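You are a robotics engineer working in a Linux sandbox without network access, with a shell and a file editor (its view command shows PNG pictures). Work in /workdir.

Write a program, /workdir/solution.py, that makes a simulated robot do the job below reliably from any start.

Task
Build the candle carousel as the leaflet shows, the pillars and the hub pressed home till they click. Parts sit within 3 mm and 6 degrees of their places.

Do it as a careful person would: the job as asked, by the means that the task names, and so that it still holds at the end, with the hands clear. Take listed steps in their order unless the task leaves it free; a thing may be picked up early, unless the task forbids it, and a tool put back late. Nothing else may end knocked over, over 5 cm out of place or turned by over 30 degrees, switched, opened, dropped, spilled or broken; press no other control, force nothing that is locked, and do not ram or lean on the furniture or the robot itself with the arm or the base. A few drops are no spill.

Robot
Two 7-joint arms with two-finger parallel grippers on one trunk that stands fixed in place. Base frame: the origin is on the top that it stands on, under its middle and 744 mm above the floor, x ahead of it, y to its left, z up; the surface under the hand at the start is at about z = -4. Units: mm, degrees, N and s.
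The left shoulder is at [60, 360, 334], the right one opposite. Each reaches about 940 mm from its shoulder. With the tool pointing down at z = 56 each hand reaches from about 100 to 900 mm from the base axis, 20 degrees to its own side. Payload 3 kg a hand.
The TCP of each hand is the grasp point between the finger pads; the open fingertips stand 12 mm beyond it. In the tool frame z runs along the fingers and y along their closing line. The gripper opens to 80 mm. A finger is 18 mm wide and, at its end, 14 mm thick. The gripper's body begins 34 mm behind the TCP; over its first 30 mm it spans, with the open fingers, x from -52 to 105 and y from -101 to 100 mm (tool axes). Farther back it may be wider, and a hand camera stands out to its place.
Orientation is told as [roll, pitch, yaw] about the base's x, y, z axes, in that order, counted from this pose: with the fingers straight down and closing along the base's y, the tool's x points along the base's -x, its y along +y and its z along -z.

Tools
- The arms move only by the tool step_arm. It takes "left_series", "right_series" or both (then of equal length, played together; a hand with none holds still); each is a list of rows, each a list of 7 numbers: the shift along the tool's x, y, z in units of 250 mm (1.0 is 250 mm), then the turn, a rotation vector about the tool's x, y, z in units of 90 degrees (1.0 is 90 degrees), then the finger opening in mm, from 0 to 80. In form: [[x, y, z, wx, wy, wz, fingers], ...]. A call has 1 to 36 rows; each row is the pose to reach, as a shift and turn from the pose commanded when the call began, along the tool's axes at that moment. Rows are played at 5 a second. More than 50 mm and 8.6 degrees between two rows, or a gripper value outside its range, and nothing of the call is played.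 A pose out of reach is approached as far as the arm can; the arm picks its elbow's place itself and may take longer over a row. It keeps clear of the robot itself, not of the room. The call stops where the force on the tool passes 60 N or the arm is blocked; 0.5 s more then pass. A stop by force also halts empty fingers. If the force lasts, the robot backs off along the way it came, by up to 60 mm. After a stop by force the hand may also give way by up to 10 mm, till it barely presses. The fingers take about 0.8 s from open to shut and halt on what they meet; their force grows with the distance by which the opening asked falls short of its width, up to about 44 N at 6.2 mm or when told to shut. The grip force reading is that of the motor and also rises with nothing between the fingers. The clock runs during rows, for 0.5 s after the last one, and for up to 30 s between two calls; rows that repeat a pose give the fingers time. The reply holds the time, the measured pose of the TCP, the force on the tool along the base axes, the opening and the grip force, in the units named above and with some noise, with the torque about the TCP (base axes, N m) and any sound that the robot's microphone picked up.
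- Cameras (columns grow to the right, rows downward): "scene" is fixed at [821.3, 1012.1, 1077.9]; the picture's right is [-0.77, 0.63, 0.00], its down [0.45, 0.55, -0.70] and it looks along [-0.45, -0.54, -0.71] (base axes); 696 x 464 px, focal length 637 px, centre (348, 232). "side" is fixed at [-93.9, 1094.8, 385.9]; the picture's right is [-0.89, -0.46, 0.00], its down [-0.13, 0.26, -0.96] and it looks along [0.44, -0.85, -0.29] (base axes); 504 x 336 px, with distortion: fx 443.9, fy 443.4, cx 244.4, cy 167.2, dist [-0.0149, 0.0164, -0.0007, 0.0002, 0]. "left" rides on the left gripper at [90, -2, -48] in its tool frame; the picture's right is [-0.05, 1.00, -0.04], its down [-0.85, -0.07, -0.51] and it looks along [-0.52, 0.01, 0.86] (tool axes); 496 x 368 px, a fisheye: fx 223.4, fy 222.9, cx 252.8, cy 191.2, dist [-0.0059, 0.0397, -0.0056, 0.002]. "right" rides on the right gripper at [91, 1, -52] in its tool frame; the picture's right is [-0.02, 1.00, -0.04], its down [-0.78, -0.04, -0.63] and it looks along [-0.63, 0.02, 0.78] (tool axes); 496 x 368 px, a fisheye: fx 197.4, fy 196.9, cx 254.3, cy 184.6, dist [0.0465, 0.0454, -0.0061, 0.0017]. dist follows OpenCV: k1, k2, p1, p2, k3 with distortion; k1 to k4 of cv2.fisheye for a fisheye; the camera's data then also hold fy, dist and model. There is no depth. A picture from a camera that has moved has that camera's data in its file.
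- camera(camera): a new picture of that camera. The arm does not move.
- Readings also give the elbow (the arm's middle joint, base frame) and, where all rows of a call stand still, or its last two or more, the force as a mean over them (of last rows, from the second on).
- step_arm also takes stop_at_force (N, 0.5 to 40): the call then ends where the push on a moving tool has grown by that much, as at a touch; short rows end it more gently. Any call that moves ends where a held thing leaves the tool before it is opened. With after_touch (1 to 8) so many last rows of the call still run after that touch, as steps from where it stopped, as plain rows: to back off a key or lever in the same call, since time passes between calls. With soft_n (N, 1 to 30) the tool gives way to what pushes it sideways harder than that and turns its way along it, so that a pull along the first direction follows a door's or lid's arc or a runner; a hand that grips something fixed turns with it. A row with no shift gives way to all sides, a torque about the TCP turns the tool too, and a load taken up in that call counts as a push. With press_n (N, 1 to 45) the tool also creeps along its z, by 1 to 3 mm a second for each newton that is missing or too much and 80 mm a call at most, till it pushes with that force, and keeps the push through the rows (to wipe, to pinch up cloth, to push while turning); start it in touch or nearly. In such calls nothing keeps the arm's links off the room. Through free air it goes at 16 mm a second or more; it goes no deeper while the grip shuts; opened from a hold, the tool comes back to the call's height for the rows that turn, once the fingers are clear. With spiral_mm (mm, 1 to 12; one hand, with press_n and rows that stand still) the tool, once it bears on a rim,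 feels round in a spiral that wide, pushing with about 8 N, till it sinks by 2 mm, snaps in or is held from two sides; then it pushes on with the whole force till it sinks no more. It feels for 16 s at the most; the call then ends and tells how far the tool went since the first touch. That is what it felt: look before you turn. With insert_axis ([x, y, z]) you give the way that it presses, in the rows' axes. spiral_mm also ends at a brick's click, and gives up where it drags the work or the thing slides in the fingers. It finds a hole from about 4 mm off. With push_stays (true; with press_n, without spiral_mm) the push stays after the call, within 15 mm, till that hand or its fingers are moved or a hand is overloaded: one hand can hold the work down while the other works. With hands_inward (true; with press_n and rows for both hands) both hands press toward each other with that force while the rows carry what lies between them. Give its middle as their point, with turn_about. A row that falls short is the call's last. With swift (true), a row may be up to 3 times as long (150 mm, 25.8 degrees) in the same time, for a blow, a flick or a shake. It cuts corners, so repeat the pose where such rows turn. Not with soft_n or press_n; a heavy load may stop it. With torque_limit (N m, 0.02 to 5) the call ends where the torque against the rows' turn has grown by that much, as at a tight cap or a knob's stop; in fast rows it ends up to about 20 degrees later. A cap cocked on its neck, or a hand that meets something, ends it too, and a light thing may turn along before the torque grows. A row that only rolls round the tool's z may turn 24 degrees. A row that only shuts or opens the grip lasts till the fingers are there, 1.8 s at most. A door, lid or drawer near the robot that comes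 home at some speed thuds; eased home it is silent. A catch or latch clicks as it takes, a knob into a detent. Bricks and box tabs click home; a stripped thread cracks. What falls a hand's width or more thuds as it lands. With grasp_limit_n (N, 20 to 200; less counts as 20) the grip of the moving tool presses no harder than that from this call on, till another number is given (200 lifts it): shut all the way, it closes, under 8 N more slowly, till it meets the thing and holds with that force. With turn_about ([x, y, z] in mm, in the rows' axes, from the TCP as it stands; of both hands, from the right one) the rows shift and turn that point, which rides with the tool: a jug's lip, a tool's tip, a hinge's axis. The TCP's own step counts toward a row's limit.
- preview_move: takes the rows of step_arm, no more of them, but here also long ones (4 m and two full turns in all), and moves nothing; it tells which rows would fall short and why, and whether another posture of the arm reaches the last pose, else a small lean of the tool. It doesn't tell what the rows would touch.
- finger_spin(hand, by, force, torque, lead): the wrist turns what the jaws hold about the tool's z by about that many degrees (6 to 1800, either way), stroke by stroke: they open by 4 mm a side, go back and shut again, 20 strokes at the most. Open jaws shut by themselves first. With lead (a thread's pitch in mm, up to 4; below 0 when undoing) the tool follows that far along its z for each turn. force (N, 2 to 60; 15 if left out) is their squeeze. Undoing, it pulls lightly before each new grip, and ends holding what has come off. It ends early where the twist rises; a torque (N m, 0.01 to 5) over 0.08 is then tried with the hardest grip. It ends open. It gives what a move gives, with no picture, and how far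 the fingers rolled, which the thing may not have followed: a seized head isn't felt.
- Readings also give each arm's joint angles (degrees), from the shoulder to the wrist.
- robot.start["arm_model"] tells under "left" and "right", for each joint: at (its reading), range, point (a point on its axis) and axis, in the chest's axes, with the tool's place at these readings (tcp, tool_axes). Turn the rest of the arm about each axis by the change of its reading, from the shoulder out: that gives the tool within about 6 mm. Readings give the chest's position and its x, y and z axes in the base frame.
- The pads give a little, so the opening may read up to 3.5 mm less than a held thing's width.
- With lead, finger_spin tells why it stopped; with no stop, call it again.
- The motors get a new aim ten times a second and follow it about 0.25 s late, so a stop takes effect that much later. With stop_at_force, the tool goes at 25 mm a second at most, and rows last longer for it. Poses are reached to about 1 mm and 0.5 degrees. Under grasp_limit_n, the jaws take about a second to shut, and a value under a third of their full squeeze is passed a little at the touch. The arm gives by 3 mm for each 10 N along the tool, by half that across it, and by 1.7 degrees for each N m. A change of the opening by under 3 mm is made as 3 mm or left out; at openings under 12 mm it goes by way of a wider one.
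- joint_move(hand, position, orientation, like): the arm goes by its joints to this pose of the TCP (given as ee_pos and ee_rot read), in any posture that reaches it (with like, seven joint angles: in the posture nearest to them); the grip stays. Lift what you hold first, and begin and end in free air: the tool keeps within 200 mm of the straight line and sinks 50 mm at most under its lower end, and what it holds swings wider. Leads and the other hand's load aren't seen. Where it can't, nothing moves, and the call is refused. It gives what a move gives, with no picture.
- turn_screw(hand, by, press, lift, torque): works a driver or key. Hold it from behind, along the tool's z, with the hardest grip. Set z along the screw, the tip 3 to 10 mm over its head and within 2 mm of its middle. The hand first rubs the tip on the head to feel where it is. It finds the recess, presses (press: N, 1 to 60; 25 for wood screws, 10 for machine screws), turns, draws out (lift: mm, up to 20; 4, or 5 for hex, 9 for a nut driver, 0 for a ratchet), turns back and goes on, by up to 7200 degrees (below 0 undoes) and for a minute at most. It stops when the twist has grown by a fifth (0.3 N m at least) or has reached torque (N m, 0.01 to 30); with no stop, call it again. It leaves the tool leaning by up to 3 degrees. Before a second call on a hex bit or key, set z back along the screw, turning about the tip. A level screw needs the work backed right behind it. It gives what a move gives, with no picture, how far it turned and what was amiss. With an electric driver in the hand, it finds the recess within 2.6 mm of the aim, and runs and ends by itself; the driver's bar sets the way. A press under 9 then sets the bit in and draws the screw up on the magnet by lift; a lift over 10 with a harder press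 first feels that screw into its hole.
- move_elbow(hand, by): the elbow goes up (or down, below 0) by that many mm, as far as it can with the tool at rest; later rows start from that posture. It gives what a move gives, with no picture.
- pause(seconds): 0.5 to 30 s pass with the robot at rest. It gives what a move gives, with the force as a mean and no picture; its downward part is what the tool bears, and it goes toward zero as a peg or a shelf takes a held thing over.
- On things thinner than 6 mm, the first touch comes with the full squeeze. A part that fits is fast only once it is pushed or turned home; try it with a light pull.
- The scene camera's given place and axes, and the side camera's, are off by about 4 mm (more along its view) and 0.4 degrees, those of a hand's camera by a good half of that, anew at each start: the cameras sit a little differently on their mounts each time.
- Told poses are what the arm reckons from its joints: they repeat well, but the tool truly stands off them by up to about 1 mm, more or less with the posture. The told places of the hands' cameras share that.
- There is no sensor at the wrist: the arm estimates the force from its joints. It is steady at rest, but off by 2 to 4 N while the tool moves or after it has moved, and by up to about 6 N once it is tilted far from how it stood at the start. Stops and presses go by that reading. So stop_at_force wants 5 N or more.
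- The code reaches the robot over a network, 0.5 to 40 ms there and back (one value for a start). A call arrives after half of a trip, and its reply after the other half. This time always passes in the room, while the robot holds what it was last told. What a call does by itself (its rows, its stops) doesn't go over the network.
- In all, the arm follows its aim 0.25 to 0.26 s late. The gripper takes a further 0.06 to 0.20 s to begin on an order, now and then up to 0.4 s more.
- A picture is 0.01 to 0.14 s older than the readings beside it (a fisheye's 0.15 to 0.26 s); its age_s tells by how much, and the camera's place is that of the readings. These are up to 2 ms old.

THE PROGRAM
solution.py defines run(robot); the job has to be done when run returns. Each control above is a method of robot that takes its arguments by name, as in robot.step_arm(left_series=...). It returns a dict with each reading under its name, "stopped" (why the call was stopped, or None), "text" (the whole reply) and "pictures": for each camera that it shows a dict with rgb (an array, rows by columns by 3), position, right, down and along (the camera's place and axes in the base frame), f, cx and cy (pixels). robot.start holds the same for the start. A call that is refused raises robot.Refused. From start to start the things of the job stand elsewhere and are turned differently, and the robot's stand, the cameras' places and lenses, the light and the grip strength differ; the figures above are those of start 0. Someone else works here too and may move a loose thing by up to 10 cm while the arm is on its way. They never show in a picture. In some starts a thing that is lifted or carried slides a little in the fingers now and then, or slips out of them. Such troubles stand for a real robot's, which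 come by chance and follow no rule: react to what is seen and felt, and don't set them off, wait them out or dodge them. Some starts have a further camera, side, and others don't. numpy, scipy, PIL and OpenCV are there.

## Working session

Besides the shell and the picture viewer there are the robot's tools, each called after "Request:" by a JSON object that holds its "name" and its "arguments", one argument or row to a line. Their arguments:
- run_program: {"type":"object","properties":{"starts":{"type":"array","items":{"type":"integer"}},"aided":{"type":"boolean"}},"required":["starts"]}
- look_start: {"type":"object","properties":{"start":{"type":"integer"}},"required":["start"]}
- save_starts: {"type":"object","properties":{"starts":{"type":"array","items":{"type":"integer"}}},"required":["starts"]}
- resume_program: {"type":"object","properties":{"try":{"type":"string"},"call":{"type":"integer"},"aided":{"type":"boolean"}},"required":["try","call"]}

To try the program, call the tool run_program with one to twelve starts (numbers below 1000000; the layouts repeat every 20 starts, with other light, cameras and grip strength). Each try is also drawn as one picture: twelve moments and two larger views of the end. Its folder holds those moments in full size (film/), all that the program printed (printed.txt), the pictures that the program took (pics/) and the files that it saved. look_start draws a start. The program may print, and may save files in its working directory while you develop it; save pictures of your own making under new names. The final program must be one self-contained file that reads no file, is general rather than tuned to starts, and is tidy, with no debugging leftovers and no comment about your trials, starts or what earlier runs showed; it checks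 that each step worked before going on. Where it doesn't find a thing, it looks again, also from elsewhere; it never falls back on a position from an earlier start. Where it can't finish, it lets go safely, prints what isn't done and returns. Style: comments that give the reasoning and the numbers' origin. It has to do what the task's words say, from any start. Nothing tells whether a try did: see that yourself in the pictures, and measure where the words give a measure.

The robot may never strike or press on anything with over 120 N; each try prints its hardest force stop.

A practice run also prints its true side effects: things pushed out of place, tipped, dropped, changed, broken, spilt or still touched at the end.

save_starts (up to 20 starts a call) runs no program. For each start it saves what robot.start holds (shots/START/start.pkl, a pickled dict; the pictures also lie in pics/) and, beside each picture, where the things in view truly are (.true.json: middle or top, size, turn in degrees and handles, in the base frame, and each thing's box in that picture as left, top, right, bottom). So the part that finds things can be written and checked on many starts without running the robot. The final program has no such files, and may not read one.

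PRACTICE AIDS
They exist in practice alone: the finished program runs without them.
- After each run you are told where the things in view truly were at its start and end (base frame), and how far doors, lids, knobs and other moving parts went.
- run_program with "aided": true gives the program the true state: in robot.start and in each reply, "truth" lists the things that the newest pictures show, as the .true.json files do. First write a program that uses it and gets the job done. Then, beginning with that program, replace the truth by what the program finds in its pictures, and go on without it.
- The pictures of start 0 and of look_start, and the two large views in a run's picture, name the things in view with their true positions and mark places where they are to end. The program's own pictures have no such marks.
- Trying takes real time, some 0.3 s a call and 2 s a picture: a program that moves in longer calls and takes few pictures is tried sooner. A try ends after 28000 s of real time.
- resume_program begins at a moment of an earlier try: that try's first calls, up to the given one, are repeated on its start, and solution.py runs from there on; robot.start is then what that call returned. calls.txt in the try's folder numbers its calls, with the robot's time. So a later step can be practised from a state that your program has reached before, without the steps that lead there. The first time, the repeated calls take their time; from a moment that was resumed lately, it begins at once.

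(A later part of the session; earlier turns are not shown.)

```bash
cd /workdir && dev/pr.sh 014_start2 . 80
```

```text
[272 0s] PICK toadstool right [238. 319. 42.] yaw -55 tilt 24 cost 11.2 q [ 73. 40. 1. 101. 40. 28. 95.] cpu 3
[281 373s] sight toadstool agr 0.91 n 44 d [ 1.5 -1.6 0. ] rot [-0.3 1.1 -0. ] | true mid-mine [0.5 0.7 0.4] foot 3.0 tilt 0 yaw 119.0
[283 377s] feel False miss [ 0.4 -0.4 -0.4] dF [0. 1.4 2. ]
[285 378s] sight toadstool agr 0.93 n 197 d [0. 0. 1.4] rot [-0.6 -0. 1.9] | true mid-mine [ 0.5 0.5 -1. ] foot 3.0 tilt 0 yaw 119.0
[291 382s] width 24.8 exp 26.8
[291 382s] PLACE toadstool right [378. 62. 95.] yaw 45 tilt 23 cost 2.0 q [ 53. 25. -0. 112. 1. 65. 7.] cpu 4
[296 392s] held toadstool agr 0.94 n 131 tcp [-1.3 0.1 0.1] rot [-0. 0.2 -0.5] foot [-1.2 0.2 0.1] w 24.8 | true mid-mine [ 0.2 -0.8 -0.8] foot 88.0 tilt 2 yaw -143.0
[296 392s] sight base agr 0.97 n 371 d [-1.6 -0.3 -0.1] rot [0. 0. 0.2] | true mid-mine [ 0.6 -0.2 -8.2] foot -2.0 tilt 0 yaw -81.0
[296 392s] sight disc agr 0.71 n 572 d [ 0.2 -0.2 -0.4] rot [1.8 2.2 0.5] in seat [-0.2 -0.1 -1.3] lean 2.1 yaw 0.9 | true mid-mine [-0.2 -0.3 -0. ] foot 45.0 tilt 2 yaw 40.0
[302 397s] held toadstool agr 0.92 n 132 tcp [-0.4 -0. 0.3] rot [0. 0.1 0.1] foot [-0.4 -0.1 0.3] w 24.8 | true mid-mine [-0.7 -0.6 0.1] foot 68.0 tilt 2 yaw -142.0
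[302 397s] sight disc agr 0.68 n 1182 d [-0.2 0.1 0.2] rot [-0. 0.1 0.4] in seat [-0.3 0.1 -1.1] lean 2.1 yaw 1.3 | true mid-mine [-0.1 -0.4 -0.2] foot 45.0 tilt 2 yaw 40.0
[304 400s] feel False miss [ 0.4 -0.8 -0.1] dF [-1.1 1.6 0.1]
[308 403s] sight toadstool agr 0.89 n 87 d [-0.4 0.7 -0.4] rot [-0.5 -0.5 -5.2] in seat [ 0.1 0. -1.9] lean 0.7 yaw 24.9 | true mid-mine [-0. -0.8 0.4] foot 54.0 tilt 1 yaw -142.0
[308 403s] PICK candle left [389. 281. 56.] yaw -23 tilt 20 cost 0.1 q [ 15. 2. 0. 154. -7. 44. -1.] cpu 6
[316 417s] sight candle agr 0.91 n 41 d [ 2.7 -4.7 -0.3] rot [-3.3 -2.7 -2. ] | true mid-mine [-2.8 0.1 1. ] foot 3.0 tilt 0 yaw 102.0
[318 420s] feel False miss [ 0.2 0.4 -0.1] dF [ 0.5 -0.8 0.3]
[320 421s] sight candle agr 0.90 n 115 d [-0.4 -0.1 2.2] rot [-0.2 -0.6 -1.5] | true mid-mine [-2.1 -0.1 -1.2] foot 3.0 tilt 0 yaw 102.0
[326 426s] width 13.3 exp 13.4
[326 426s] PLACE candle left [416. -29. 75.] yaw -27 tilt 20 cost 0.2 q [ 46. 25. -0. 117. 7. 58. 14.] cpu 7
[331 433s] held candle agr 0.94 n 59 tcp [0.7 0.3 0.3] rot [-0. 3.8 -0. ] foot [4.1 0.3 1.4] w 13.3 | true mid-mine [-0.5 -0.2 -1. ] foot 58.0 tilt 5 yaw 103.0
[331 433s] sight base agr 0.96 n 414 d [1.6 0.7 0. ] rot [ 0. -0. -0.3] | true mid-mine [-0.9 -0.8 -8.2] foot -2.0 tilt 0 yaw -81.0
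[337 437s] held candle agr 0.94 n 59 tcp [-0.1 0. -0. ] rot [0. 0.5 0.1] foot [ 0.3 -0. 0.1] w 13.3 | true mid-mine [-0.3 -0.9 -0.9] foot 38.0 tilt 1 yaw 102.0
[337 437s] sight base agr 0.97 n 866 d [-0.1 0. 0.1] rot [ 0. -0. 0.] | true mid-mine [-0.8 -0.9 -8.3] foot -2.0 tilt 0 yaw -81.0
[340 441s] feel False miss [-0.1 -0.3 0.8] dF [-0.5 -0.7 2. ]
[344 444s] sight candle agr 0.90 n 36 d [-0.1 -0.3 -0.1] rot [ 0.1 -0. 0. ] in seat [ 0.3 -0.5 -0.8] lean 0.2 yaw 47.8 | true mid-mine [-0.8 0.2 -1.4] foot 19.0 tilt 1 yaw 103.0
[344 444s] PICK candle left [360. 338. 58.] yaw -84 tilt 19 cost 1.1 q [ 5. -8. 3. 168. -37. 31. -42.] cpu 8
[350 451s] sight candle agr 0.94 n 45 d [ 0.7 -0.4 -0.5] rot [ 0.4 -0.6 0.1] | true mid-mine [ 0.5 -0. -0.3] foot 3.0 tilt 0 yaw 164.0
[352 454s] feel False miss [ 0.3 -0.1 -0.3] dF [-0.7 0.1 -1.6]
[354 455s] sight candle agr 0.96 n 116 d [ 0.2 0.2 -0. ] rot [ 0.4 -0. -2.8] | true mid-mine [ 0.2 -0. -0.3] foot 3.0 tilt 0 yaw 164.0
[357 458s] width 13.3 exp 13.4
[357 458s] PLACE candle left [293. 19. 75.] yaw -147 tilt 20 cost 0.7 q [ 57. 5. 1. 150. -41. 32. -52.] cpu 8
[362 465s] held candle agr 0.93 n 56 tcp [-0.3 -0.1 -0.4] rot [0.2 0. 1.9] foot [-0.3 -0.9 -0.4] w 13.3 | true mid-mine [ 0.1 -0.5 -0.2] foot 60.0 tilt 1 yaw 104.0
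[362 465s] sight base agr 0.94 n 436 d [-1. -0.5 0. ] rot [ 0. 0. -0.] | true mid-mine [ 0.2 -0.4 -8.3] foot -2.0 tilt 0 yaw -81.0
[365 467s] held candle agr 0.92 n 56 tcp [-0.1 0. 0. ] rot [-0. 0.2 -0.1] foot [0.2 0. 0.1] w 13.3 | true mid-mine [ 0.8 0.7 -0. ] foot 39.0 tilt 0 yaw 105.0
[365 467s] sight base agr 0.95 n 913 d [ 0.1 -0.2 -0. ] rot [ 0. -0. -0.] | true mid-mine [ 0.1 -0.1 -8.3] foot -2.0 tilt 0 yaw -81.0
[367 471s] feel False miss [-0.6 -0.8 0.7] dF [ 0.3 -1.8 3.3]
[371 474s] sight candle agr 0.89 n 34 d [ 0.1 0.4 -0.2] rot [-0.4 0.1 0. ] in seat [ 0.6 0.3 -1. ] lean 0.4 yaw 107.9 | true mid-mine [ 0.1 -0. -0.2] foot 20.0 tilt 0 yaw 105.0
[371 474s] PICK candle left [383. 371. 58.] yaw 143 tilt 20 cost 1.1 q [ 7. -4. 2. 166. 98. 7. 56.] cpu 9
[378 485s] sight candle agr 0.90 n 40 d [-4.5 0.6 -0.7] rot [-0.4 4.2 1.8] | true mid-mine [ 2.1 -2. -0.1] foot 3.0 tilt 0 yaw -171.0
[380 488s] feel False miss [-0.6 0.5 0.2] dF [-1. -0.2 -3.1]
[382 489s] sight candle agr 0.86 n 111 d [ 0.1 -0.5 1.3] rot [ 0.2 0.4 -0.9] | true mid-mine [ 1.8 -1.4 -1.4] foot 3.0 tilt 0 yaw -171.0
[387 494s] width 13.3 exp 13.4
[387 494s] PLACE candle left [395. 102. 75.] yaw 45 tilt 20 cost 1.3 q [ 35. 7. -1. 147. 36. 36. 48.] cpu 9
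[387 494s] !! candle: the left arm has no free way
[387 494s] PLACE candle left [395. 102. 75.] yaw 93 tilt 20 cost 1.9 q [ 42. 5. -1. 153. 62. 17. 74.] cpu 9
[387 494s] !! candle: the left arm has no free way
[387 494s] PLACE candle left [395. 102. 75.] yaw 45 tilt 20 cost 11.3 q [ 35. 7. -1. 147. 36. 36. 48.] cpu 9
[387 494s] !! candle: the left arm has no free way
[387 494s] PLACE candle left [395. 102. 75.] yaw 93 tilt 20 cost 11.9 q [ 42. 5. -1. 153. 62. 17. 74.] cpu 10
[387 494s] !! candle: the left arm has no free way
Traceback (most recent call last):
<run_path>.Failed: the left arm has no free way
```

```bash
cd /workdir/dev && sed -i "s/load('013_start2',291)/load('014_start2',387)/; s/a=b.arms\[1\]/a=b.arms[0]/" t15.py && python3 t15.py; python3 -c "
from snapl import load
G,b=load('014_start2',387); print(b.arms[0].chain.low,b.arms[0].chain.high)
import pickle
L=pickle.load(open('/workdir/runs/014_start2/log.pkl','rb'))
for i,(n,k,o) in enumerate(L[-18:]):
    if 'left_ee_pos' in o: print(n,o['left_ee_pos'],o['left_joint angles'])
"
```

```text
[0 0s] !! [  9.3   0.9  -0.5 164.5  89.5   7.7  64.2] [385.2 370.3  88.3] [  9.3   0.9  -0.5 164.5  89.5   7.7  64.2] [385.2 370.3  88.3]
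[0 0s] !! [385. 370.  88.] [  9.   1.  -0. 164.  90.   8.  64.] 16.24100411340855 89.01297690138199 16.24100411340855 89.01297690138199
[0 0s] !! [385. 370. 128.] [  6. -12.  -0. 172.  58.  10.  93.] 16.07226532484576 48.89314873263146 16.07226532484576 48.89314873263146
[0 0s] !! 0
[-164.  -99. -164.    6. -164.  -33. -209.] [164.  99. 164. 174. 164. 179. 119.]
pause [291.6, 18.4, 118.4] [52.9, 4.1, 6.1, 150.7, -40.0, 32.6, -51.0]
step_arm [291.5, 18.4, 118.4] [52.9, 4.1, 6.1, 150.7, -40.0, 32.6, -51.0]
step_arm [290.0, 19.1, 277.5] [58.0, -18.2, 4.8, 147.2, -22.3, 55.1, -69.4]
joint_move [395.1, 159.0, 246.3] [24.7, -22.7, 6.4, 157.5, 5.4, 40.2, 22.2]
joint_move [432.9, 373.3, 227.8] [-10.0, -27.1, 9.5, 167.7, 34.8, 25.4, 112.4]
step_arm [383.5, 371.8, 108.2] [9.7, -4.1, -0.8, 165.8, 97.9, 6.9, 54.6]
pause [383.2, 371.5, 108.1] [9.7, -4.1, -0.8, 166.0, 97.4, 7.0, 55.1]
step_arm [382.8, 372.2, 92.0] [9.8, -0.1, -0.8, 165.0, 90.8, 6.9, 64.4]
step_arm [382.1, 372.9, 57.3] [9.9, 9.3, -2.3, 158.6, 111.5, 8.2, 42.3]
pause [382.0, 372.9, 57.4] [9.9, 9.3, -2.3, 158.7, 111.4, 8.2, 42.4]
step_arm [383.7, 371.2, 58.6] [9.5, 8.9, -1.7, 159.2, 107.0, 8.6, 45.7]
step_arm [383.0, 371.8, 58.3] [9.4, 8.9, -1.8, 159.2, 107.2, 8.6, 45.4]
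step_arm [383.1, 371.8, 58.3] [9.4, 8.9, -1.8, 159.2, 107.2, 8.6, 45.4]
step_arm [383.1, 371.8, 58.3] [9.4, 8.9, -1.8, 159.2, 107.2, 8.6, 45.4]
step_arm [385.2, 370.3, 88.3] [9.3, 0.9, -0.5, 164.5, 89.5, 7.7, 64.2]
```

```bash
cd /workdir && cat > /tmp/e.py <<'E'
import sys; sys.path.insert(0,'/workdir/dev')
from ed import *
sub('h_','''        route = route or self.route(self.joints, posture)
        if route is None:
''','''        route = route or self.route(self.joints, posture) or (self.climb() and self.route(self.joints, posture))
        if not route:
''')
sub('h_','''    def travel(self, posture''','''    def climb(self):
        """Where no way up is left in this posture, the robot may find one with its elbow; tells whether it rose."""
        balls, start = self.surroundings(), self.pose
        for _ in range(8):
            higher = shifted(self.pose, 40 * UP)
            if any(self.ways_up(self.joints, balls)) or self.room(higher, balls) < min(3, self.room(start, balls) - 4):
                break
            self.move(higher, 100)
        return self.pose[2, 3] > start[2, 3] + 10

    def travel(self, posture''')
sub('i_','''                if move.cost < best.cost and all(end.posture is not None for end in (move.pick, move.place) if end):
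                    best = move
''','''                cost = move.cost
                for end in filter(None, (move.pick, move.place)):
                    cost += end.strain if cost < best.cost else 0
                if cost < best.cost:
                    best = move._replace(cost=cost)
''')
sub('i_','''        return None


Move =''','''        return None

    @property
    def strain(self):
        """What the posture adds to the cost: a folded elbow or a twisted forearm leaves few ways out."""
        if self.posture is None:
            return np.inf
        return max(self.posture[3] - 160, 0) / 3 + max(abs(self.posture[4]) - 50, 0) / 12


Move =''')
sub('g_','''        doubt = (6, 6, 3, 3, 3, 10)
        if kind == "leaflet":''','''        lean = 3 if kind in ("spindle", "vane") else 0.5
        doubt, others = (6, 6, 2, lean, lean, 10), self.solids(without)
        if kind in RACKED:
            others.append((RACK, pose((*guess[:2, 3], self.table))))
        elif kind == "leaflet":''')
sub('g_','guess, doubt, self.solids(without), pose(middle)','guess, doubt, others, pose(middle)')
sub('g_','TALLEST = 240','''RACKED = ("spindle", "candle", "pillar", "vane")  # they stand in the holes of racks
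RACK = Shape(rod("brown", 12, 0, RACK_TOP))  # what hides their feet
TALLEST = 240''')
sub('k_','RACKED = ("spindle", "candle", "pillar", "vane")  # they are drawn out of a hole\n','')
E
python3 /tmp/e.py; python3 dev/build.py resume=014_start2:371
```

```text
1802 lines
```

Request:
{"name": "resume_program", "arguments": {
  "try": "014_start2",
  "call": 371,
  "aided": true
}}

```text
start 2: the program ran to its end; ended at 620 s after 126 calls; force stops 0; side effects: cc pillar2 is still touched; cc bell does not stay where it was left; cc candle1 does not stay where it was left; cc spindle does not stay where it was left; picture: runs/015_start2/film.png
truly, at the start (base frame, mm): carousel base middle [368.0, 30.0, 20.0], turned -81.0 degrees; spindle middle [478.0, 236.0, 106.0], turned -87.0 degrees; carousel disc middle [292.0, 244.0, 19.0], turned -8.0 degrees; fir tree middle [250.0, 397.0, 33.0], turned -27.0 degrees; toadstool middle [241.0, 318.0, 26.0], turned 119.0 degrees; wooden bell middle [299.0, 367.0, 27.0], turned 170.0 degrees; three-armed crown middle [471.0, -229.0, 25.0], turned -90.0 degrees; vane middle [290.0, -355.0, 27.0], turned -90.0 degrees; vane middle [338.0, -355.0, 27.0], turned -90.0 degrees; vane middle [386.0, -354.0, 27.0], turned -90.0 degrees; vane middle [433.0, -354.0, 27.0], turned -90.0 degrees; vane middle [481.0, -354.0, 27.0], turned -90.0 degrees; vane middle [529.0, -353.0, 27.0], turned -90.0 degrees; small red candle middle [384.0, 371.0, 38.0], turned -171.0 degrees; small red candle middle [361.0, 337.0, 38.0], turned 164.0 degrees; small red candle middle [388.0, 279.0, 38.0], turned 102.0 degrees
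truly, at the end (base frame, mm): carousel base middle [299.0, -76.0, 298.0], turned -23.0 degrees; spindle middle [282.0, -101.0, 395.0], turned -58.0 degrees; carousel disc middle [292.0, -87.0, 340.0], turned 99.0 degrees; fir tree middle [320.0, -89.0, 365.0], turned -2.0 degrees; toadstool middle [269.0, -64.0, 355.0], turned -84.0 degrees; wooden bell middle [277.0, -120.0, 342.0], turned 19.0 degrees; three-armed crown middle [471.0, -229.0, 25.0], turned -90.0 degrees; vane middle [290.0, -355.0, 27.0], turned -90.0 degrees; vane middle [338.0, -355.0, 27.0], turned -90.0 degrees; vane middle [386.0, -354.0, 27.0], turned -90.0 degrees; vane middle [433.0, -354.0, 27.0], turned -90.0 degrees; vane middle [481.0, -354.0, 27.0], turned -90.0 degrees; vane middle [529.0, -353.0, 27.0], turned -90.0 degrees; small red candle middle [248.0, -23.0, 337.0], turned -37.0 degrees; small red candle middle [266.0, -152.0, 312.0], turned 162.0 degrees; small red candle middle [369.0, -75.0, 344.0], turned 160.0 degrees
```

```bash
cd /workdir && dev/pr.sh 015_start2 . 80
```

```text
[371 0s] PICK candle left [383. 371. 58.] yaw -13 tilt 14 cost 2.4 q [ -2. -3. 1. 161. -9. 36. -4.] cpu 1
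[377 482s] sight candle agr 0.88 n 30 d [-0.3 -0.6 -0. ] rot [-0.2 0. -2. ] | true mid-mine [ 0.6 -0.7 -0.8] foot 3.0 tilt 0 yaw -171.0
[379 485s] feel False miss [-0.3 -0.2 -0.3] dF [0.6 1. 0.8]
[381 486s] sight candle agr 0.95 n 81 d [ 0.4 -1.4 0.8] rot [ -1.1 0. -14.9] | true mid-mine [ 0.4 -0.3 -1.6] foot 3.0 tilt 0 yaw -171.0
[387 491s] width 13.3 exp 13.4
[387 491s] PLACE candle left [395. 101. 75.] yaw 45 tilt 15 cost 1.5 q [ 37. 6. -1. 149. 30. 31. 54.] cpu 1
[392 497s] held candle agr 0.95 n 61 tcp [-0. 0.2 0.2] rot [0.1 0.5 0.6] foot [ 0.4 -0. 0.3] w 13.3 | true mid-mine [-0. -1.1 -1.6] foot 58.0 tilt 1 yaw -95.0
[392 497s] sight base agr 0.96 n 433 d [-0. 0.7 -0.1] rot [0. 0. 0.] | true mid-mine [ 0.2 -0.8 -8.3] foot -2.0 tilt 0 yaw -81.0
[395 499s] held candle agr 0.91 n 57 tcp [-0.1 -0. 0.1] rot [-0. 0.4 -0.2] foot [0.2 0. 0.2] w 13.3 | true mid-mine [-0.1 -0.4 -1. ] foot 38.0 tilt 1 yaw -95.0
[395 499s] sight base agr 0.97 n 888 d [-0. -0.1 -0. ] rot [0. 0. 0.] | true mid-mine [ 0.2 -0.8 -8.2] foot -2.0 tilt 0 yaw -81.0
[400 504s] feel False miss [ 0.1 -0.3 0.6] dF [-0.4 1.2 4.1]
[404 507s] sight candle agr 0.92 n 37 d [ 0.1 -0.2 -0.1] rot [0. 0.1 0.1] in seat [-0.3 -0.5 -1.1] lean 0.0 yaw -11.8 | true mid-mine [-0.5 -0.7 -1.1] foot 19.0 tilt 0 yaw -95.0
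[404 507s] PICK pillar left [491. 311. 145.] yaw -12 tilt 0 cost 0.0 q [ 6. -8. -0. 148. 0. 40. -6.] cpu 2
[410 514s] sight pillar agr 0.94 n 84 d [ 0.7 1.3 -0.1] rot [ 0.2 -0. -0.5] 
[412 517s] feel False miss [0.9 0.4 0.6] dF [-0.7 1.2 0.6]
[414 518s] sight pillar agr 0.94 n 236 d [ 0.1 -0. 0.1] rot [ 0. -0.1 0.2] 
[417 521s] width 16.2 exp 15.3
[417 521s] PLACE pillar left [438. 42. 164.] yaw -39 tilt -0 cost 0.0 q [ 40. 2. -0. 138. -0. 41. 1.] cpu 2
[421 525s] held pillar agr 0.96 n 150 tcp [-0.1 0. -0.1] rot [-0.1 -0.3 -0. ] foot [-0.9 0.3 -0.2] w 16.2 
[421 525s] sight base agr 0.94 n 322 d [ 0.1 0.6 -0. ] rot [ 0. -0. 0.1] | true mid-mine [ 0.1 -1.4 -8.2] foot -2.0 tilt 0 yaw -81.0
[427 530s] held pillar agr 0.95 n 150 tcp [ 0. -0. -0.] rot [0. 0.1 0. ] foot [ 0.2 -0. -0. ] w 16.2 
[427 530s] sight base agr 0.95 n 648 d [-0. -0.2 -0.1] rot [ 0. -0. 0.] | true mid-mine [ 0.1 -1.2 -8.1] foot -2.0 tilt 0 yaw -81.0
[432 536s] >> step_arm stopped in row 8 (left hand): the force on the tool changed by as much as was asked; the commanded pose now lies on the row's line, as far along as the tool got []
[432 536s] feel True miss [-0.3 0.2 2.6] dF [ 0.7 -0.4 2.4]
[439 540s] >> step_arm None ['heard: snap']
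[445 545s] press [(np.float64(0.0), 2), (np.float64(-0.1), 5), (np.float64(0.0), 10), (np.float64(-0.1), 14), (np.float64(-0.1), 18), (np.float64(-0.1), 22), (np.float64(-0.4), 27), (np.float64(-1.3), 28), (np.float64(-1.3), 32), 
[445 545s] !! pillar: it did not click
[445 545s] PLACE pillar left [323. 86. 164.] yaw -51 tilt 0 cost 0.0 q [ 46. -17. 0. 158. 0. 39. -5.] cpu 2
[450 550s] !! the base is not where it was
[457 559s] search base [] 1.3s
[463 568s] search base [] 1.8s
[463 568s] !! pillar: the base was not found again
[463 568s] PLACE pillar left [343. -35. 164.] yaw -63 tilt 0 cost 0.1 q [ 54. 0. -0. 139. 0. 41. -9.] cpu 6
[467 575s] !! the base is not where it was
[474 585s] search base [] 1.5s
[480 594s] search base [] 2.1s
[480 594s] !! pillar: the base was not found again
[480 594s] PLACE pillar left [323. 86. 164.] yaw -15 tilt 0 cost 0.3 q [ 46. -17. 0. 158. 0. 39. 31.] cpu 11
[484 601s] !! the base is not where it was
[491 611s] search base [] 1.4s
[497 620s] search base [] 2.1s
[497 620s] !! pillar: the base was not found again
n.py", line 1692, in run
<run_path>.Failed: the base was not found again
```

```bash
cd /workdir && python3 -c "
import pickle
L=pickle.load(open('/workdir/runs/015_start2/log.pkl','rb'))
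for i,(n,k,o) in enumerate(L):
    if 430<=i+371<=447 and 'left_ee_pos' in o: print(i+371,n,o['left_ee_pos'],o['left_wrist_force'],o['left_gripper_width'],o['left_gripper_force'], [round(x*250,1) for x in k['left_series'][-1][:3]] if n=='step_arm' else '')
print(L[439-371][2]['text']); print(L[439-371][2].keys())
"
```

```text
430 step_arm [438.3, 42.0, 181.1] [-0.3, -2.3, -0.8] 16.2 33.1 [0.4, -0.2, 0.2]
431 step_arm [438.3, 42.0, 181.2] [-0.2, -2.3, -0.8] 16.2 33.5 [0.3, -0.2, 0.1]
432 step_arm [437.4, 42.5, 164.8] [0.5, -2.7, 1.6] 16.2 33.1 [0.6, -0.1, 19.0]
433 step_arm [437.6, 42.3, 164.7] [0.2, -2.5, 5.4] 16.2 33.2 [0.0, 0.0, 2.0]
434 step_arm [438.3, 41.9, 164.8] [-0.6, -1.4, 10.1] 16.2 33.1 [0.0, 0.0, 2.0]
435 step_arm [438.2, 41.6, 164.7] [-0.8, -1.4, 14.2] 16.2 33.5 [0.0, 0.0, 2.0]
436 step_arm [438.9, 41.3, 164.7] [-1.8, -1.4, 18.4] 16.2 32.8 [0.0, 0.0, 2.0]
437 step_arm [438.7, 40.9, 164.7] [-1.2, -0.8, 21.8] 16.2 33.0 [0.0, 0.0, 2.0]
438 step_arm [439.3, 39.9, 164.4] [-0.9, -1.0, 26.6] 16.2 33.1 [0.0, 0.0, 2.0]
439 step_arm [439.3, 40.7, 163.5] [-2.9, 1.7, 27.9] 16.2 33.3 [0.0, 0.0, 2.0]
440 step_arm [439.6, 40.2, 163.5] [-3.1, 2.3, 32.2] 16.2 32.7 [0.0, 0.0, 2.0]
441 step_arm [439.8, 40.3, 163.5] [-4.3, 2.6, 38.3] 16.2 33.1 [0.0, 0.0, 2.0]
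442 step_arm [440.6, 39.9, 163.3] [-4.4, 2.6, 39.7] 16.2 33.6 [0.0, 0.0, 2.0]
443 step_arm [440.0, 40.0, 159.9] [-1.8, 0.3, 38.1] 16.2 33.0 [0.0, 0.0, 2.0]
444 step_arm [440.3, 40.0, 159.9] [-2.8, -0.3, 42.5] 15.8 32.7 [0.0, 0.0, 2.0]
445 step_arm [438.6, 41.4, 159.7] [4.7, -5.8, 0.4] 15.8 32.5 [-0.3, 0.0, -18.1]
446 step_arm [438.9, 42.0, 278.5] [0.7, -1.3, -8.4] 15.8 33.3 [-1.3, -0.2, -120.0]
447 joint_move [323.1, 86.1, 284.7] [-0.3, -4.4, -5.6] 15.8 33.2 
clock: 540.5
left_ee_pos: [439.3, 40.7, 163.5]
left_ee_rot: [-0.2, -0.7, -39.0]
left_wrist_force: [-2.9, 1.7, 27.9]
left_ft_torque: [0.38, 0.04, -0.35]
left_gripper_width: 16.2
left_gripper_force: 33.3
left_joint angles: [23.7, 7.0, 16.2, 138.6, -3.2, 34.0, 3.3]
left_elbow: [157.8, 292.0, 638.0]
right_ee_pos: [240.3, -688.9, 469.9]
right_ee_rot: [0.0, 0.0, -60.0]
right_wrist_force: [1.8, -1.0, 0.6]
right_ft_torque: [0.06, 0.17, 0.08]
right_gripper_width: 33.8
right_gripper_force: 0.1
right_joint angles: [-60.4, -33.2, -0.6, 130.5, -0.4, 82.7, -0.9]
right_elbow: [8.0, -269.8, 644.2]
left joints allow a turn about the tool's z of: [250.0, -120.0]
chest position: [-0.1, -0.1, 333.8]
chest axes: [[1.0, 0.0, 0.0004], [0.0, 1.0, 0.0], [-0.0004, 0.0, 1.0]]
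heard: snap
dict_keys(['stopped', 'text', 'clock', 'left_ee_pos', 'left_ee_rot', 'left_wrist_force', 'left_ft_torque', 'left_gripper_width', 'left_gripper_force', 'left_joint angles', 'left_elbow', 'right_ee_pos', 'right_ee_rot', 'right_wrist_force', 'right_ft_torque', 'right_gripper_width', 'right_gripper_force', 'right_joint angles', 'right_elbow', "left joints allow a turn about the tool's z of", 'chest position', 'chest axes', 'heard'])
```

```bash
cd /workdir && python3 -c "
import pickle
L=pickle.load(open('/workdir/runs/015_start2/log.pkl','rb'))
print(repr(L[439-371][2]['heard']))
"; cat > /tmp/e.py <<'E'
import sys; sys.path.insert(0,'/workdir/dev')
from ed import *
span('k_','    def press(self','def run(','''    def press(self, arm):
        """Presses the held part down till it clicks. The arm gives way, so that a mm adds only 2 to 3 N."""
        start, rest, sunk = arm.pose, arm.force, 0
        while not arm.heard & CLICKS and sunk < 36 and norm(arm.force - rest) < 48:  # no fit needs more than 42 N
            # Each step also undoes the arm's giving way sideways, which would tilt the part.
            arm.line(pose((*start[:2, 3], arm.pose[2, 3] - 3), start[:3, :3]))
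            sunk += 3
        arm.line(shifted(arm.pose, UP * max(sunk - (start - arm.pose)[2, 3], 0)))
        if not arm.heard & CLICKS:
            raise Failed("it did not click")


''')
sub('k_','THREADED =','CLICKS = {"click", "snap"}  # what the microphone may call it\nTHREADED =')
sub('k_','''        arm.feel(over(-1.5)''','''        arm.heard = set()
        arm.feel(over(-1.5)''')
sub('h_','''        self.other.read(reply)
''','''        self.other.read(reply)
        self.heard |= set(re.findall("[a-z]+", str(reply.get("heard", ""))))
''')
sub('h_','''class Arm:
''','''class Arm:
    heard = frozenset()

''')
sub('a_','from collections','import re\nfrom collections')
sub('/workdir/dev/hooks.py',"(round(o[arm.name+'_ee_pos'][2]-z,1),round","(round(float(o[arm.name+'_ee_pos'][2]-z),1),round")
sub('/workdir/dev/hooks.py',"    z=arm.pose[2,3]; n=len(REC.log)","    z=arm.pose[2,3]; n=len(REC.log); T=arm.pose")
sub('/workdir/dev/hooks.py',"if arm.name+'_ee_pos' in o])","if arm.name+'_ee_pos' in o],(arm.pose-T)[:3,3].round(1),arm.force)")
E
python3 /tmp/e.py; python3 dev/build.py resume=015_start2:417
```

```text
'snap'
1808 lines
```

Request:
{"name": "resume_program", "arguments": {
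  "try": "015_start2",
  "call": 417,
  "aided": true
}}

```text
start 2: the program ran to its end; ended at 993 s after 431 calls; force stops 0; side effects: cc vane0 is still touched; picture: runs/016_start2/film.png
truly, at the start (base frame, mm): carousel base middle [368.0, 30.0, 20.0], turned -81.0 degrees; spindle middle [478.0, 236.0, 106.0], turned -87.0 degrees; carousel disc middle [292.0, 244.0, 19.0], turned -8.0 degrees; fir tree middle [250.0, 397.0, 33.0], turned -27.0 degrees; toadstool middle [241.0, 318.0, 26.0], turned 119.0 degrees; wooden bell middle [299.0, 367.0, 27.0], turned 170.0 degrees; three-armed crown middle [471.0, -229.0, 25.0], turned -90.0 degrees; vane middle [290.0, -355.0, 27.0], turned -90.0 degrees; vane middle [338.0, -355.0, 27.0], turned -90.0 degrees; vane middle [386.0, -354.0, 27.0], turned -90.0 degrees; vane middle [433.0, -354.0, 27.0], turned -90.0 degrees; vane middle [481.0, -354.0, 27.0], turned -90.0 degrees; vane middle [529.0, -353.0, 27.0], turned -90.0 degrees; small red candle middle [384.0, 371.0, 38.0], turned -171.0 degrees; small red candle middle [361.0, 337.0, 38.0], turned 164.0 degrees; small red candle middle [388.0, 279.0, 38.0], turned 102.0 degrees
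truly, at the end (base frame, mm): carousel base middle [364.0, 33.0, 20.0], turned -82.0 degrees; spindle middle [363.0, 34.0, 122.0], turned -96.0 degrees; carousel disc middle [364.0, 34.0, 64.0], turned 59.0 degrees; fir tree middle [393.0, 17.0, 83.0], turned -39.0 degrees; toadstool middle [364.0, 67.0, 76.0], turned -123.0 degrees; wooden bell middle [335.0, 17.0, 77.0], turned -17.0 degrees; three-armed crown middle [381.0, 36.0, 190.0], turned 8.0 degrees; vane middle [405.0, -1.0, 271.0], turned -56.0 degrees; vane middle [333.0, 89.0, 246.0], turned 118.0 degrees; vane middle [301.0, 36.0, 247.0], turned 179.0 degrees; vane middle [395.0, 87.0, 247.0], turned 58.0 degrees; vane middle [330.0, -18.0, 247.0], turned -122.0 degrees; vane middle [392.0, -20.0, 247.0], turned -62.0 degrees; small red candle middle [393.0, 104.0, 54.0], turned -97.0 degrees; small red candle middle [288.0, 23.0, 55.0], turned 104.0 degrees; small red candle middle [411.0, -27.0, 54.0], turned 102.0 degrees
```

```bash
cd /workdir && dev/pr.sh 016_start2 . 100
```

```text
[417 0s] PLACE pillar left [438. 42. 164.] yaw -39 tilt -0 cost 0.0 q [ 40. 2. -0. 138. -0. 41. 1.] cpu 0
[421 526s] held pillar agr 0.95 n 150 tcp [-0. 0. -0.2] rot [-0.1 -0.4 -0. ] foot [-0.9 0.3 -0.2] w 16.2 
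[421 526s] sight base agr 0.95 n 315 d [ 0.1 0.4 -0. ] rot [ 0. -0. 0.1] | true mid-mine [ 0.2 -1.2 -8.2] foot -2.0 tilt 0 yaw -81.0
[426 530s] held pillar agr 0.94 n 152 tcp [ 0.1 0. -0.1] rot [0. 0.1 0.1] foot [ 0.3 -0.1 -0.1] w 16.2 
[426 530s] sight base agr 0.95 n 647 d [ 0. -0.1 -0.1] rot [ 0. -0. 0.] | true mid-mine [ 0.2 -1.1 -8.1] foot -2.0 tilt 0 yaw -81.0
[428 533s] feel False miss [-0.1 0.4 2.6] dF [-1.7 0.6 3.8]
[432 536s] >> step_arm None ['heard: snap']
[433 536s] press [(0.0, 5), (-0.2, 12), (-0.2, 18), (-0.3, 24), (-1.2, 29), (-1.2, 6)] [-0.6 0.2 -1.2] [ 3.8 -5.9 5.7]
[437 540s] sight pillar agr 0.91 n 112 d [-0.2 0.7 -0. ] rot [ 0.3 0. -0. ] in seat [ 0.2 0.2 -0.1] lean 0.4 yaw -36.0 
[437 540s] PICK pillar left [471. 436. 147.] yaw 48 tilt 0 cost 0.3 q [-11. -11. -0. 151. 0. 40. 37.] cpu 1
[442 545s] sight pillar agr 0.94 n 79 d [-0.4 1. 0. ] rot [ 0.1 0.3 -0.3] 
[444 548s] feel False miss [ 0.3 -0.3 0.1] dF [-0.3 -0.5 -1.8]
[446 549s] sight pillar agr 0.94 n 235 d [-0.4 -0.5 0.9] rot [0.1 0. 5.3] 
[452 554s] width 15.8 exp 15.3
[452 554s] PLACE pillar left [322. 86. 164.] yaw -51 tilt -0 cost 0.0 q [ 46. -17. -0. 158. -0. 38. -4.] cpu 1
[457 560s] held pillar agr 0.93 n 149 tcp [-0.3 -0.6 0.4] rot [-0.2 -0.4 0.3] foot [-1.3 -0.1 0.4] w 15.8 
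[457 560s] sight base agr 0.95 n 299 d [-0.7 -0.2 -0. ] rot [ 0. -0. 0.] | true mid-mine [-0.1 0.2 -8.1] foot -2.0 tilt 0 yaw -81.0
[463 564s] held pillar agr 0.91 n 149 tcp [-0.2 -0. 0.1] rot [-0.1 0.1 0. ] foot [-0. 0.1 0.1] w 15.8 
[463 564s] sight base agr 0.95 n 578 d [ 0.1 -0.1 -0. ] rot [ 0. -0. -0.] | true mid-mine [-0.2 0.3 -8.1] foot -2.0 tilt 0 yaw -81.0
[468 570s] >> step_arm stopped in row 8 (left hand): the force on the tool changed by as much as was asked; the commanded pose now lies on the row's line, as far along as the tool got []
[468 570s] feel True miss [-0.2 -0. 2.7] dF [-0.9 1. -0.6]
[473 573s] >> step_arm None ['heard: snap']
[474 574s] press [(0.0, 0), (-0.1, 8), (-0.2, 15), (-0.3, 22), (-0.4, 28), (-1.3, 32), (-1.3, -1)] [-1.5 2.3 -1.3] [ 0.9 -5. -1.4]
[478 577s] sight pillar agr 0.89 n 108 d [ 0.2 -0.4 0.1] rot [-0.1 -0.2 0. ] in seat [ 2.7 0.1 -0. ] lean 0.1 yaw 132.0 
[478 577s] PICK pillar left [473. 386. 147.] yaw 0 tilt -0 cost 0.0 q [ -4. -12. -0. 152. 1. 40. -4.] cpu 2
[483 582s] sight pillar agr 0.95 n 80 d [ 0.2 2.4 -0. ] rot [0.5 0. 0.1] 
[485 586s] feel False miss [0.5 0.8 0.5] dF [0.6 0.7 2.1]
[487 586s] sight pillar agr 0.92 n 227 d [ 0. -0. 0.2] rot [ 0.1 -0. -0.5] 
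[493 592s] width 16.6 exp 15.3
[493 592s] PLACE pillar left [342. -35. 163.] yaw -63 tilt -0 cost 0.1 q [ 55. 0. 0. 139. -0. 40. -8.] cpu 2
[497 599s] held pillar agr 0.95 n 150 tcp [-0. -0.1 0.2] rot [-0.1 -0.1 -0. ] foot [-0.2 0.1 0.2] w 16.6 
[497 599s] sight base agr 0.80 n 513 d [-1. 2.6 0. ] rot [ 0. -0. -0.5] | true mid-mine [-1.2 -1.3 -8.1] foot -2.0 tilt 0 yaw -81.0
[503 603s] held pillar agr 0.94 n 151 tcp [-0.1 -0. 0. ] rot [ 0. 0. -0.] foot [-0.1 -0. 0. ] w 16.6 
[503 603s] sight base agr 0.79 n 1052 d [ 0. -0.2 0. ] rot [ 0. -0. -0.] | true mid-mine [-1.2 -1.1 -8.2] foot -2.0 tilt 0 yaw -81.0
[508 608s] >> step_arm stopped in row 8 (left hand): the force on the tool changed by as much as was asked; the commanded pose now lies on the row's line, as far along as the tool got []
[508 608s] feel True miss [ 0.1 -0.6 2.6] dF [ 0.1 -0.9 3.1]
[513 612s] >> step_arm None ['heard: snap']
[514 612s] press [(0.0, 2), (-0.1, 8), (-0.3, 14), (-0.3, 20), (-0.5, 26), (-1.1, 30), (-1.4, 0)] [-2.2 1.8 -1.4] [-0.1 -5.9 -0.1]
[518 615s] sight pillar agr 0.88 n 107 d [0.2 0.3 0.2] rot [-0. -0.3 -0. ] in seat [-0.1 -2.4 -0.1] lean 0.3 yaw 47.8 
[518 615s] PICK crown right [ 470. -211. 37.] yaw 30 tilt 11 cost 0.1 q [ 20. 13. 0. 142. -2. 35. -9.] cpu 3
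[526 629s] sight crown agr 0.98 n 302 d [ 0.6 0.5 -1.1] rot [-0.4 -0.8 -0.1] | true mid-mine [ 15.9 -27.1 -0.4] foot 15.0 tilt 0 yaw -90.0
[528 632s] feel False miss [ 0.3 0. -0.6] dF [0.7 0.1 0.7]
[530 633s] sight crown agr 0.98 n 714 d [0.1 0.1 0. ] rot [ 0. -0. 0.] | true mid-mine [ 15.9 -27.1 -0.4] foot 15.0 tilt 0 yaw -90.0
[533 636s] width 24.8 exp 26.8
[533 636s] PLACE crown right [366. 33. 203.] yaw 129 tilt 10 cost 4.2 q [ 55. -3. 0. 131. -11. 55. -67.] cpu 4
[538 642s] held crown agr 0.99 n 367 tcp [ 0.3 -0. -0. ] rot [ 0.1 -0.1 -0.2] foot [ 0.2 -0.1 -0. ] w 24.8 | true mid-mine [24. 19.1 -0.2] foot 248.0 tilt 0 yaw 9.0
[538 642s] sight base agr 0.80 n 415 d [-2.7 -0. -0. ] rot [ 0. 0. -0.6] | true mid-mine [ 0.5 -0.1 -8.2] foot -2.0 tilt 0 yaw -82.0
[544 646s] held crown agr 0.99 n 734 tcp [ 0. -0.1 -0. ] rot [-0.1 0. -0.1] foot [ 0. -0. -0.] w 24.8 | true mid-mine [24.5 18.6 -1.3] foot 248.0 tilt 0 yaw 8.0
[544 646s] sight spindle agr 0.91 n 54 d [ 0.1 -0.1 0.1] rot [-0.2 -1.6 -0. ] in seat [ 0.1 -0.1 -0.1] lean 1.0 yaw -0.0 | true mid-mine [ 0.2 0.7 -0.9] foot 19.0 tilt 1 yaw -116.0
[550 653s] feel False miss [-0.1 -0.2 -0.3] dF [ 0. 0.1 -0.6]
[551 654s] feel False miss [ 0.2 -0.1 -0.2] dF [-0.4 0.7 -0.5]
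[552 654s] feel False miss [-0.1 0.1 0.7] dF [ 0.7 -0.7 1.7]
[555 658s] feel False miss [-0.2 0.2 0.8] dF [0.1 2. 1.5]
[559 661s] sight crown agr 0.97 n 318 d [ 0.2 -0.1 -0.2] rot [-0.3 -0.1 0.3] in seat [ 0.1 0.2 -0.9] lean 0.2 yaw 120.1 | true mid-mine [24.1 19.1 -0.4] foot 180.0 tilt 0 yaw 8.0
[559 661s] PICK hub left [ 334. -215. 36.] yaw -74 tilt 0 cost 1.6 q [ 65. 35. -0. 107. -0. 38. -9.] cpu 5
[568 677s] sight hub agr 0.81 n 341 d [ 1.3 0.4 -0.9] rot [ 0. -0.1 0.1] 
[570 680s] feel False miss [-0.4 0.1 0. ] dF [1.5 0.4 0.1]
[572 681s] sight hub agr 0.73 n 701 d [-0. -0.3 1.5] rot [-1. -0.4 -0. ] 
[575 684s] width 53.6 exp 55.4
[575 684s] PLACE hub left [363. 33. 244.] yaw -52 tilt -0 cost 0.0 q [ 47. -14. -0. 142. 0. 52. -5.] cpu 5
[580 689s] held hub agr 0.63 n 354 tcp [-0.6 -0.1 0.3] rot [0.2 0.1 0.2] foot [-0.6 -0.2 0.3] w 53.6 
[580 689s] sight base agr 0.78 n 379 d [ 0.9 1.3 -0. ] rot [ 0. 0. -0.1] | true mid-mine [-0.4 -1.4 -8.2] foot -2.0 tilt 0 yaw -82.0
[580 689s] sight crown agr 0.98 n 242 d [ 0.2 -1.1 0. ] rot [ 0.3 -0.1 -0.2] in seat [-0.4 -0.8 -0.9] lean 0.1 yaw 119.9 | true mid-mine [23.2 18.9 -0.3] foot 180.0 tilt 0 yaw 8.0
[586 693s] held hub agr 0.67 n 702 tcp [-0.2 0. 0.1] rot [0. 0. 0.1] foot [-0.1 0. 0.1] w 53.6 
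[586 693s] sight spindle agr 0.88 n 45 d [-0. 0.2 0.1] rot [-0.5 -0.1 -0. ] in seat [ 0.2 0. -0. ] lean 0.4 yaw -0.0 | true mid-mine [-0.5 -0.8 -0.9] foot 19.0 tilt 0 yaw -116.0
[592 700s] feel False miss [ 0.3 -0.4 2.2] dF [-1.5 -0.2 4.9]
[593 700s] >> step_arm None ['heard: snap']
[594 701s] press [(0.0, 4), (-1.0, 8), (-1.0, 4)] [ 0.6 -0.3 -1. ] [ 0. -1.7 3.8]
[598 704s] sight hub agr 0.82 n 326 d [-0.7 0.3 -0.8] rot [ 0.7 -0.2 -120.1] in seat [-0.5 0.4 -1.1] lean 0.2 yaw 120.0 
[598 704s] PICK vane right [ 528. -331. 41.] yaw 89 tilt 9 cost 2.9 q [ 3. 14. 1. 142. -22. 26. -66.] cpu 7
[604 714s] sight vane agr 0.98 n 161 d [ 1. 0.6 -0.9] rot [ 0.2 -1.5 0.7] | true mid-mine [ 0.5 0. -0.2] foot 8.0 tilt 2 yaw -90.0
[606 717s] feel False miss [-0.3 0.4 -0.5] dF [-0.9 0.6 0.9]
[608 718s] sight vane agr 0.98 n 380 d [-0.9 0.2 0.4] rot [0.5 1.3 0.2] | true mid-mine [ 0.8 0. -0.3] foot 8.0 tilt 2 yaw -90.0
[611 722s] width 10.8 exp 11.5
[611 722s] PLACE vane right [329. 47. 262.] yaw -22 tilt 10 cost 13.4 q [ 54. -7. -0. 131. 11. 59. 70.] cpu 7
[616 729s] held vane agr 0.98 n 183 tcp [-0.5 -0.5 -0. ] rot [-0.1 0.3 -0. ] foot [-0.3 -0.4 0.1] w 10.8 | true mid-mine [ 0.3 0.8 -0.1] foot 273.0 tilt 1 yaw 157.0
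[616 729s] sight base agr 0.85 n 152 d [-1.5 -1.4 -0. ] rot [-0. 0. -0.] | true mid-mine [ 1.2 -0. -8.2] foot -2.0 tilt 0 yaw -82.0
[616 729s] sight hub agr 0.77 n 49 d [0.6 0.3 0.1] rot [ 0.4 1.1 120.3] in seat [-1. -0.1 -1. ] lean 1.0 yaw 0.3 
[622 736s] held vane agr 0.85 n 198 tcp [ 0.3 0.1 -0. ] rot [ 0.3 -0. 0.2] foot [ 0.3 -0.1 -0. ] w 10.8 | true mid-mine [ 0.1 -0.3 -0.8] foot 252.0 tilt 2 yaw -82.0
[622 736s] sight hub agr 0.51 n 56 d [-0. 0.1 0.6] rot [ 0.5 0.3 31.5] in seat [-0.9 -0.2 -0.4] lean 1.0 yaw 31.8 
[627 742s] feel False miss [-0.5 0.1 0.9] dF [-0.2 0.5 1.6]
[631 745s] sight vane agr 0.89 n 167 d [ 0.8 0.3 -0.3] rot [ 2. -1. -0.3] in seat [-0.4 0.4 -0.9] lean 2.4 yaw -0.2 | true mid-mine [ 0.4 -0.2 -0.9] foot 228.0 tilt 2 yaw -81.0
[631 745s] PICK vane right [ 480. -332. 42.] yaw 90 tilt -2 cost 3.3 q [ 5. 8. -0. 153. 6. 19. -92.] cpu 9
[637 752s] sight vane agr 0.98 n 169 d [-0. -0.6 -1.6] rot [-0.4 -0.2 -0.3] | true mid-mine [ 0.2 -0.7 0. ] foot 8.0 tilt 2 yaw -90.0
[639 754s] feel False miss [-0.1 0.1 -0.3] dF [-1.6 0.1 -1. ]
[641 756s] sight vane agr 0.98 n 394 d [ 0. -0. 0.8] rot [-0.1 -0.3 -0. ] | true mid-mine [ 0.3 -0.7 -0.8] foot 8.0 tilt 2 yaw -90.0
[644 759s] width 10.4 exp 11.5
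[644 759s] PLACE vane right [334. 8. 262.] yaw 39 tilt 1 cost 15.4 q [ 53. -13. -0. 137. 0. 57. 14.] cpu 9
[649 765s] held vane agr 0.96 n 246 tcp [-0.2 0.2 0.2] rot [ 0.3 0. -0.3] foot [-0.2 0.1 0.2] w 10.4 | true mid-mine [ 0.7 0.5 -0.9] foot 273.0 tilt 1 yaw -141.0
[649 765s] sight base agr 0.76 n 259 d [ 0.4 -0.3 -0. ] rot [0. 0. 0.4] | true mid-mine [ 0.8 0.3 -8.2] foot -2.0 tilt 0 yaw -82.0
[649 765s] sight hub agr 0.92 n 186 d [-0.9 -0.1 0.7] rot [ 0.9 -0.3 1. ] in seat [-0.1 0.2 0. ] lean 0.6 yaw 2.1 
[655 770s] held vane agr 0.96 n 245 tcp [ 0. 0. -0.] rot [0. 0. 0.] foot [ 0. 0. -0.] w 10.4 | true mid-mine [ 0.5 -0.2 -1. ] foot 253.0 tilt 1 yaw -140.0
[655 770s] sight hub agr 0.90 n 329 d [-0.3 -0.2 0.3] rot [0.1 0.5 0.1] in seat [0.1 0.5 0.3] lean 1.0 yaw 2.1 
[659 774s] feel False miss [0. 0.1 0.6] dF [0.5 1.8 0.5]
[663 777s] sight vane agr 0.94 n 151 d [ 0.6 0.2 -0.6] rot [ 0.8 -2.6 1.2] in seat [-0.7 0.1 -1.4] lean 2.7 yaw 1.1 | true mid-mine [-0.1 0.1 -0.9] foot 228.0 tilt 2 yaw -139.0
[663 777s] PICK vane right [ 432. -332. 41.] yaw -90 tilt 1 cost 2.9 q [ 7. 3. -2. 162. 6. 13. 89.] cpu 10
[669 784s] sight vane agr 0.98 n 157 d [-1.3 -0.9 -0.3] rot [0.6 2. 0.1] | true mid-mine [ 0.8 -0. -0.4] foot 8.0 tilt 2 yaw -90.0
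[671 787s] feel False miss [ 0.1 -0. -0.2] dF [ 0. -0.3 0.2]
[673 788s] sight vane agr 0.94 n 312 d [ 0.2 -1.1 -1.3] rot [-0.8 -0.2 0.1] | true mid-mine [0.7 0.9 0.4] foot 8.0 tilt 2 yaw -90.0
[679 793s] width 10.4 exp 11.5
```

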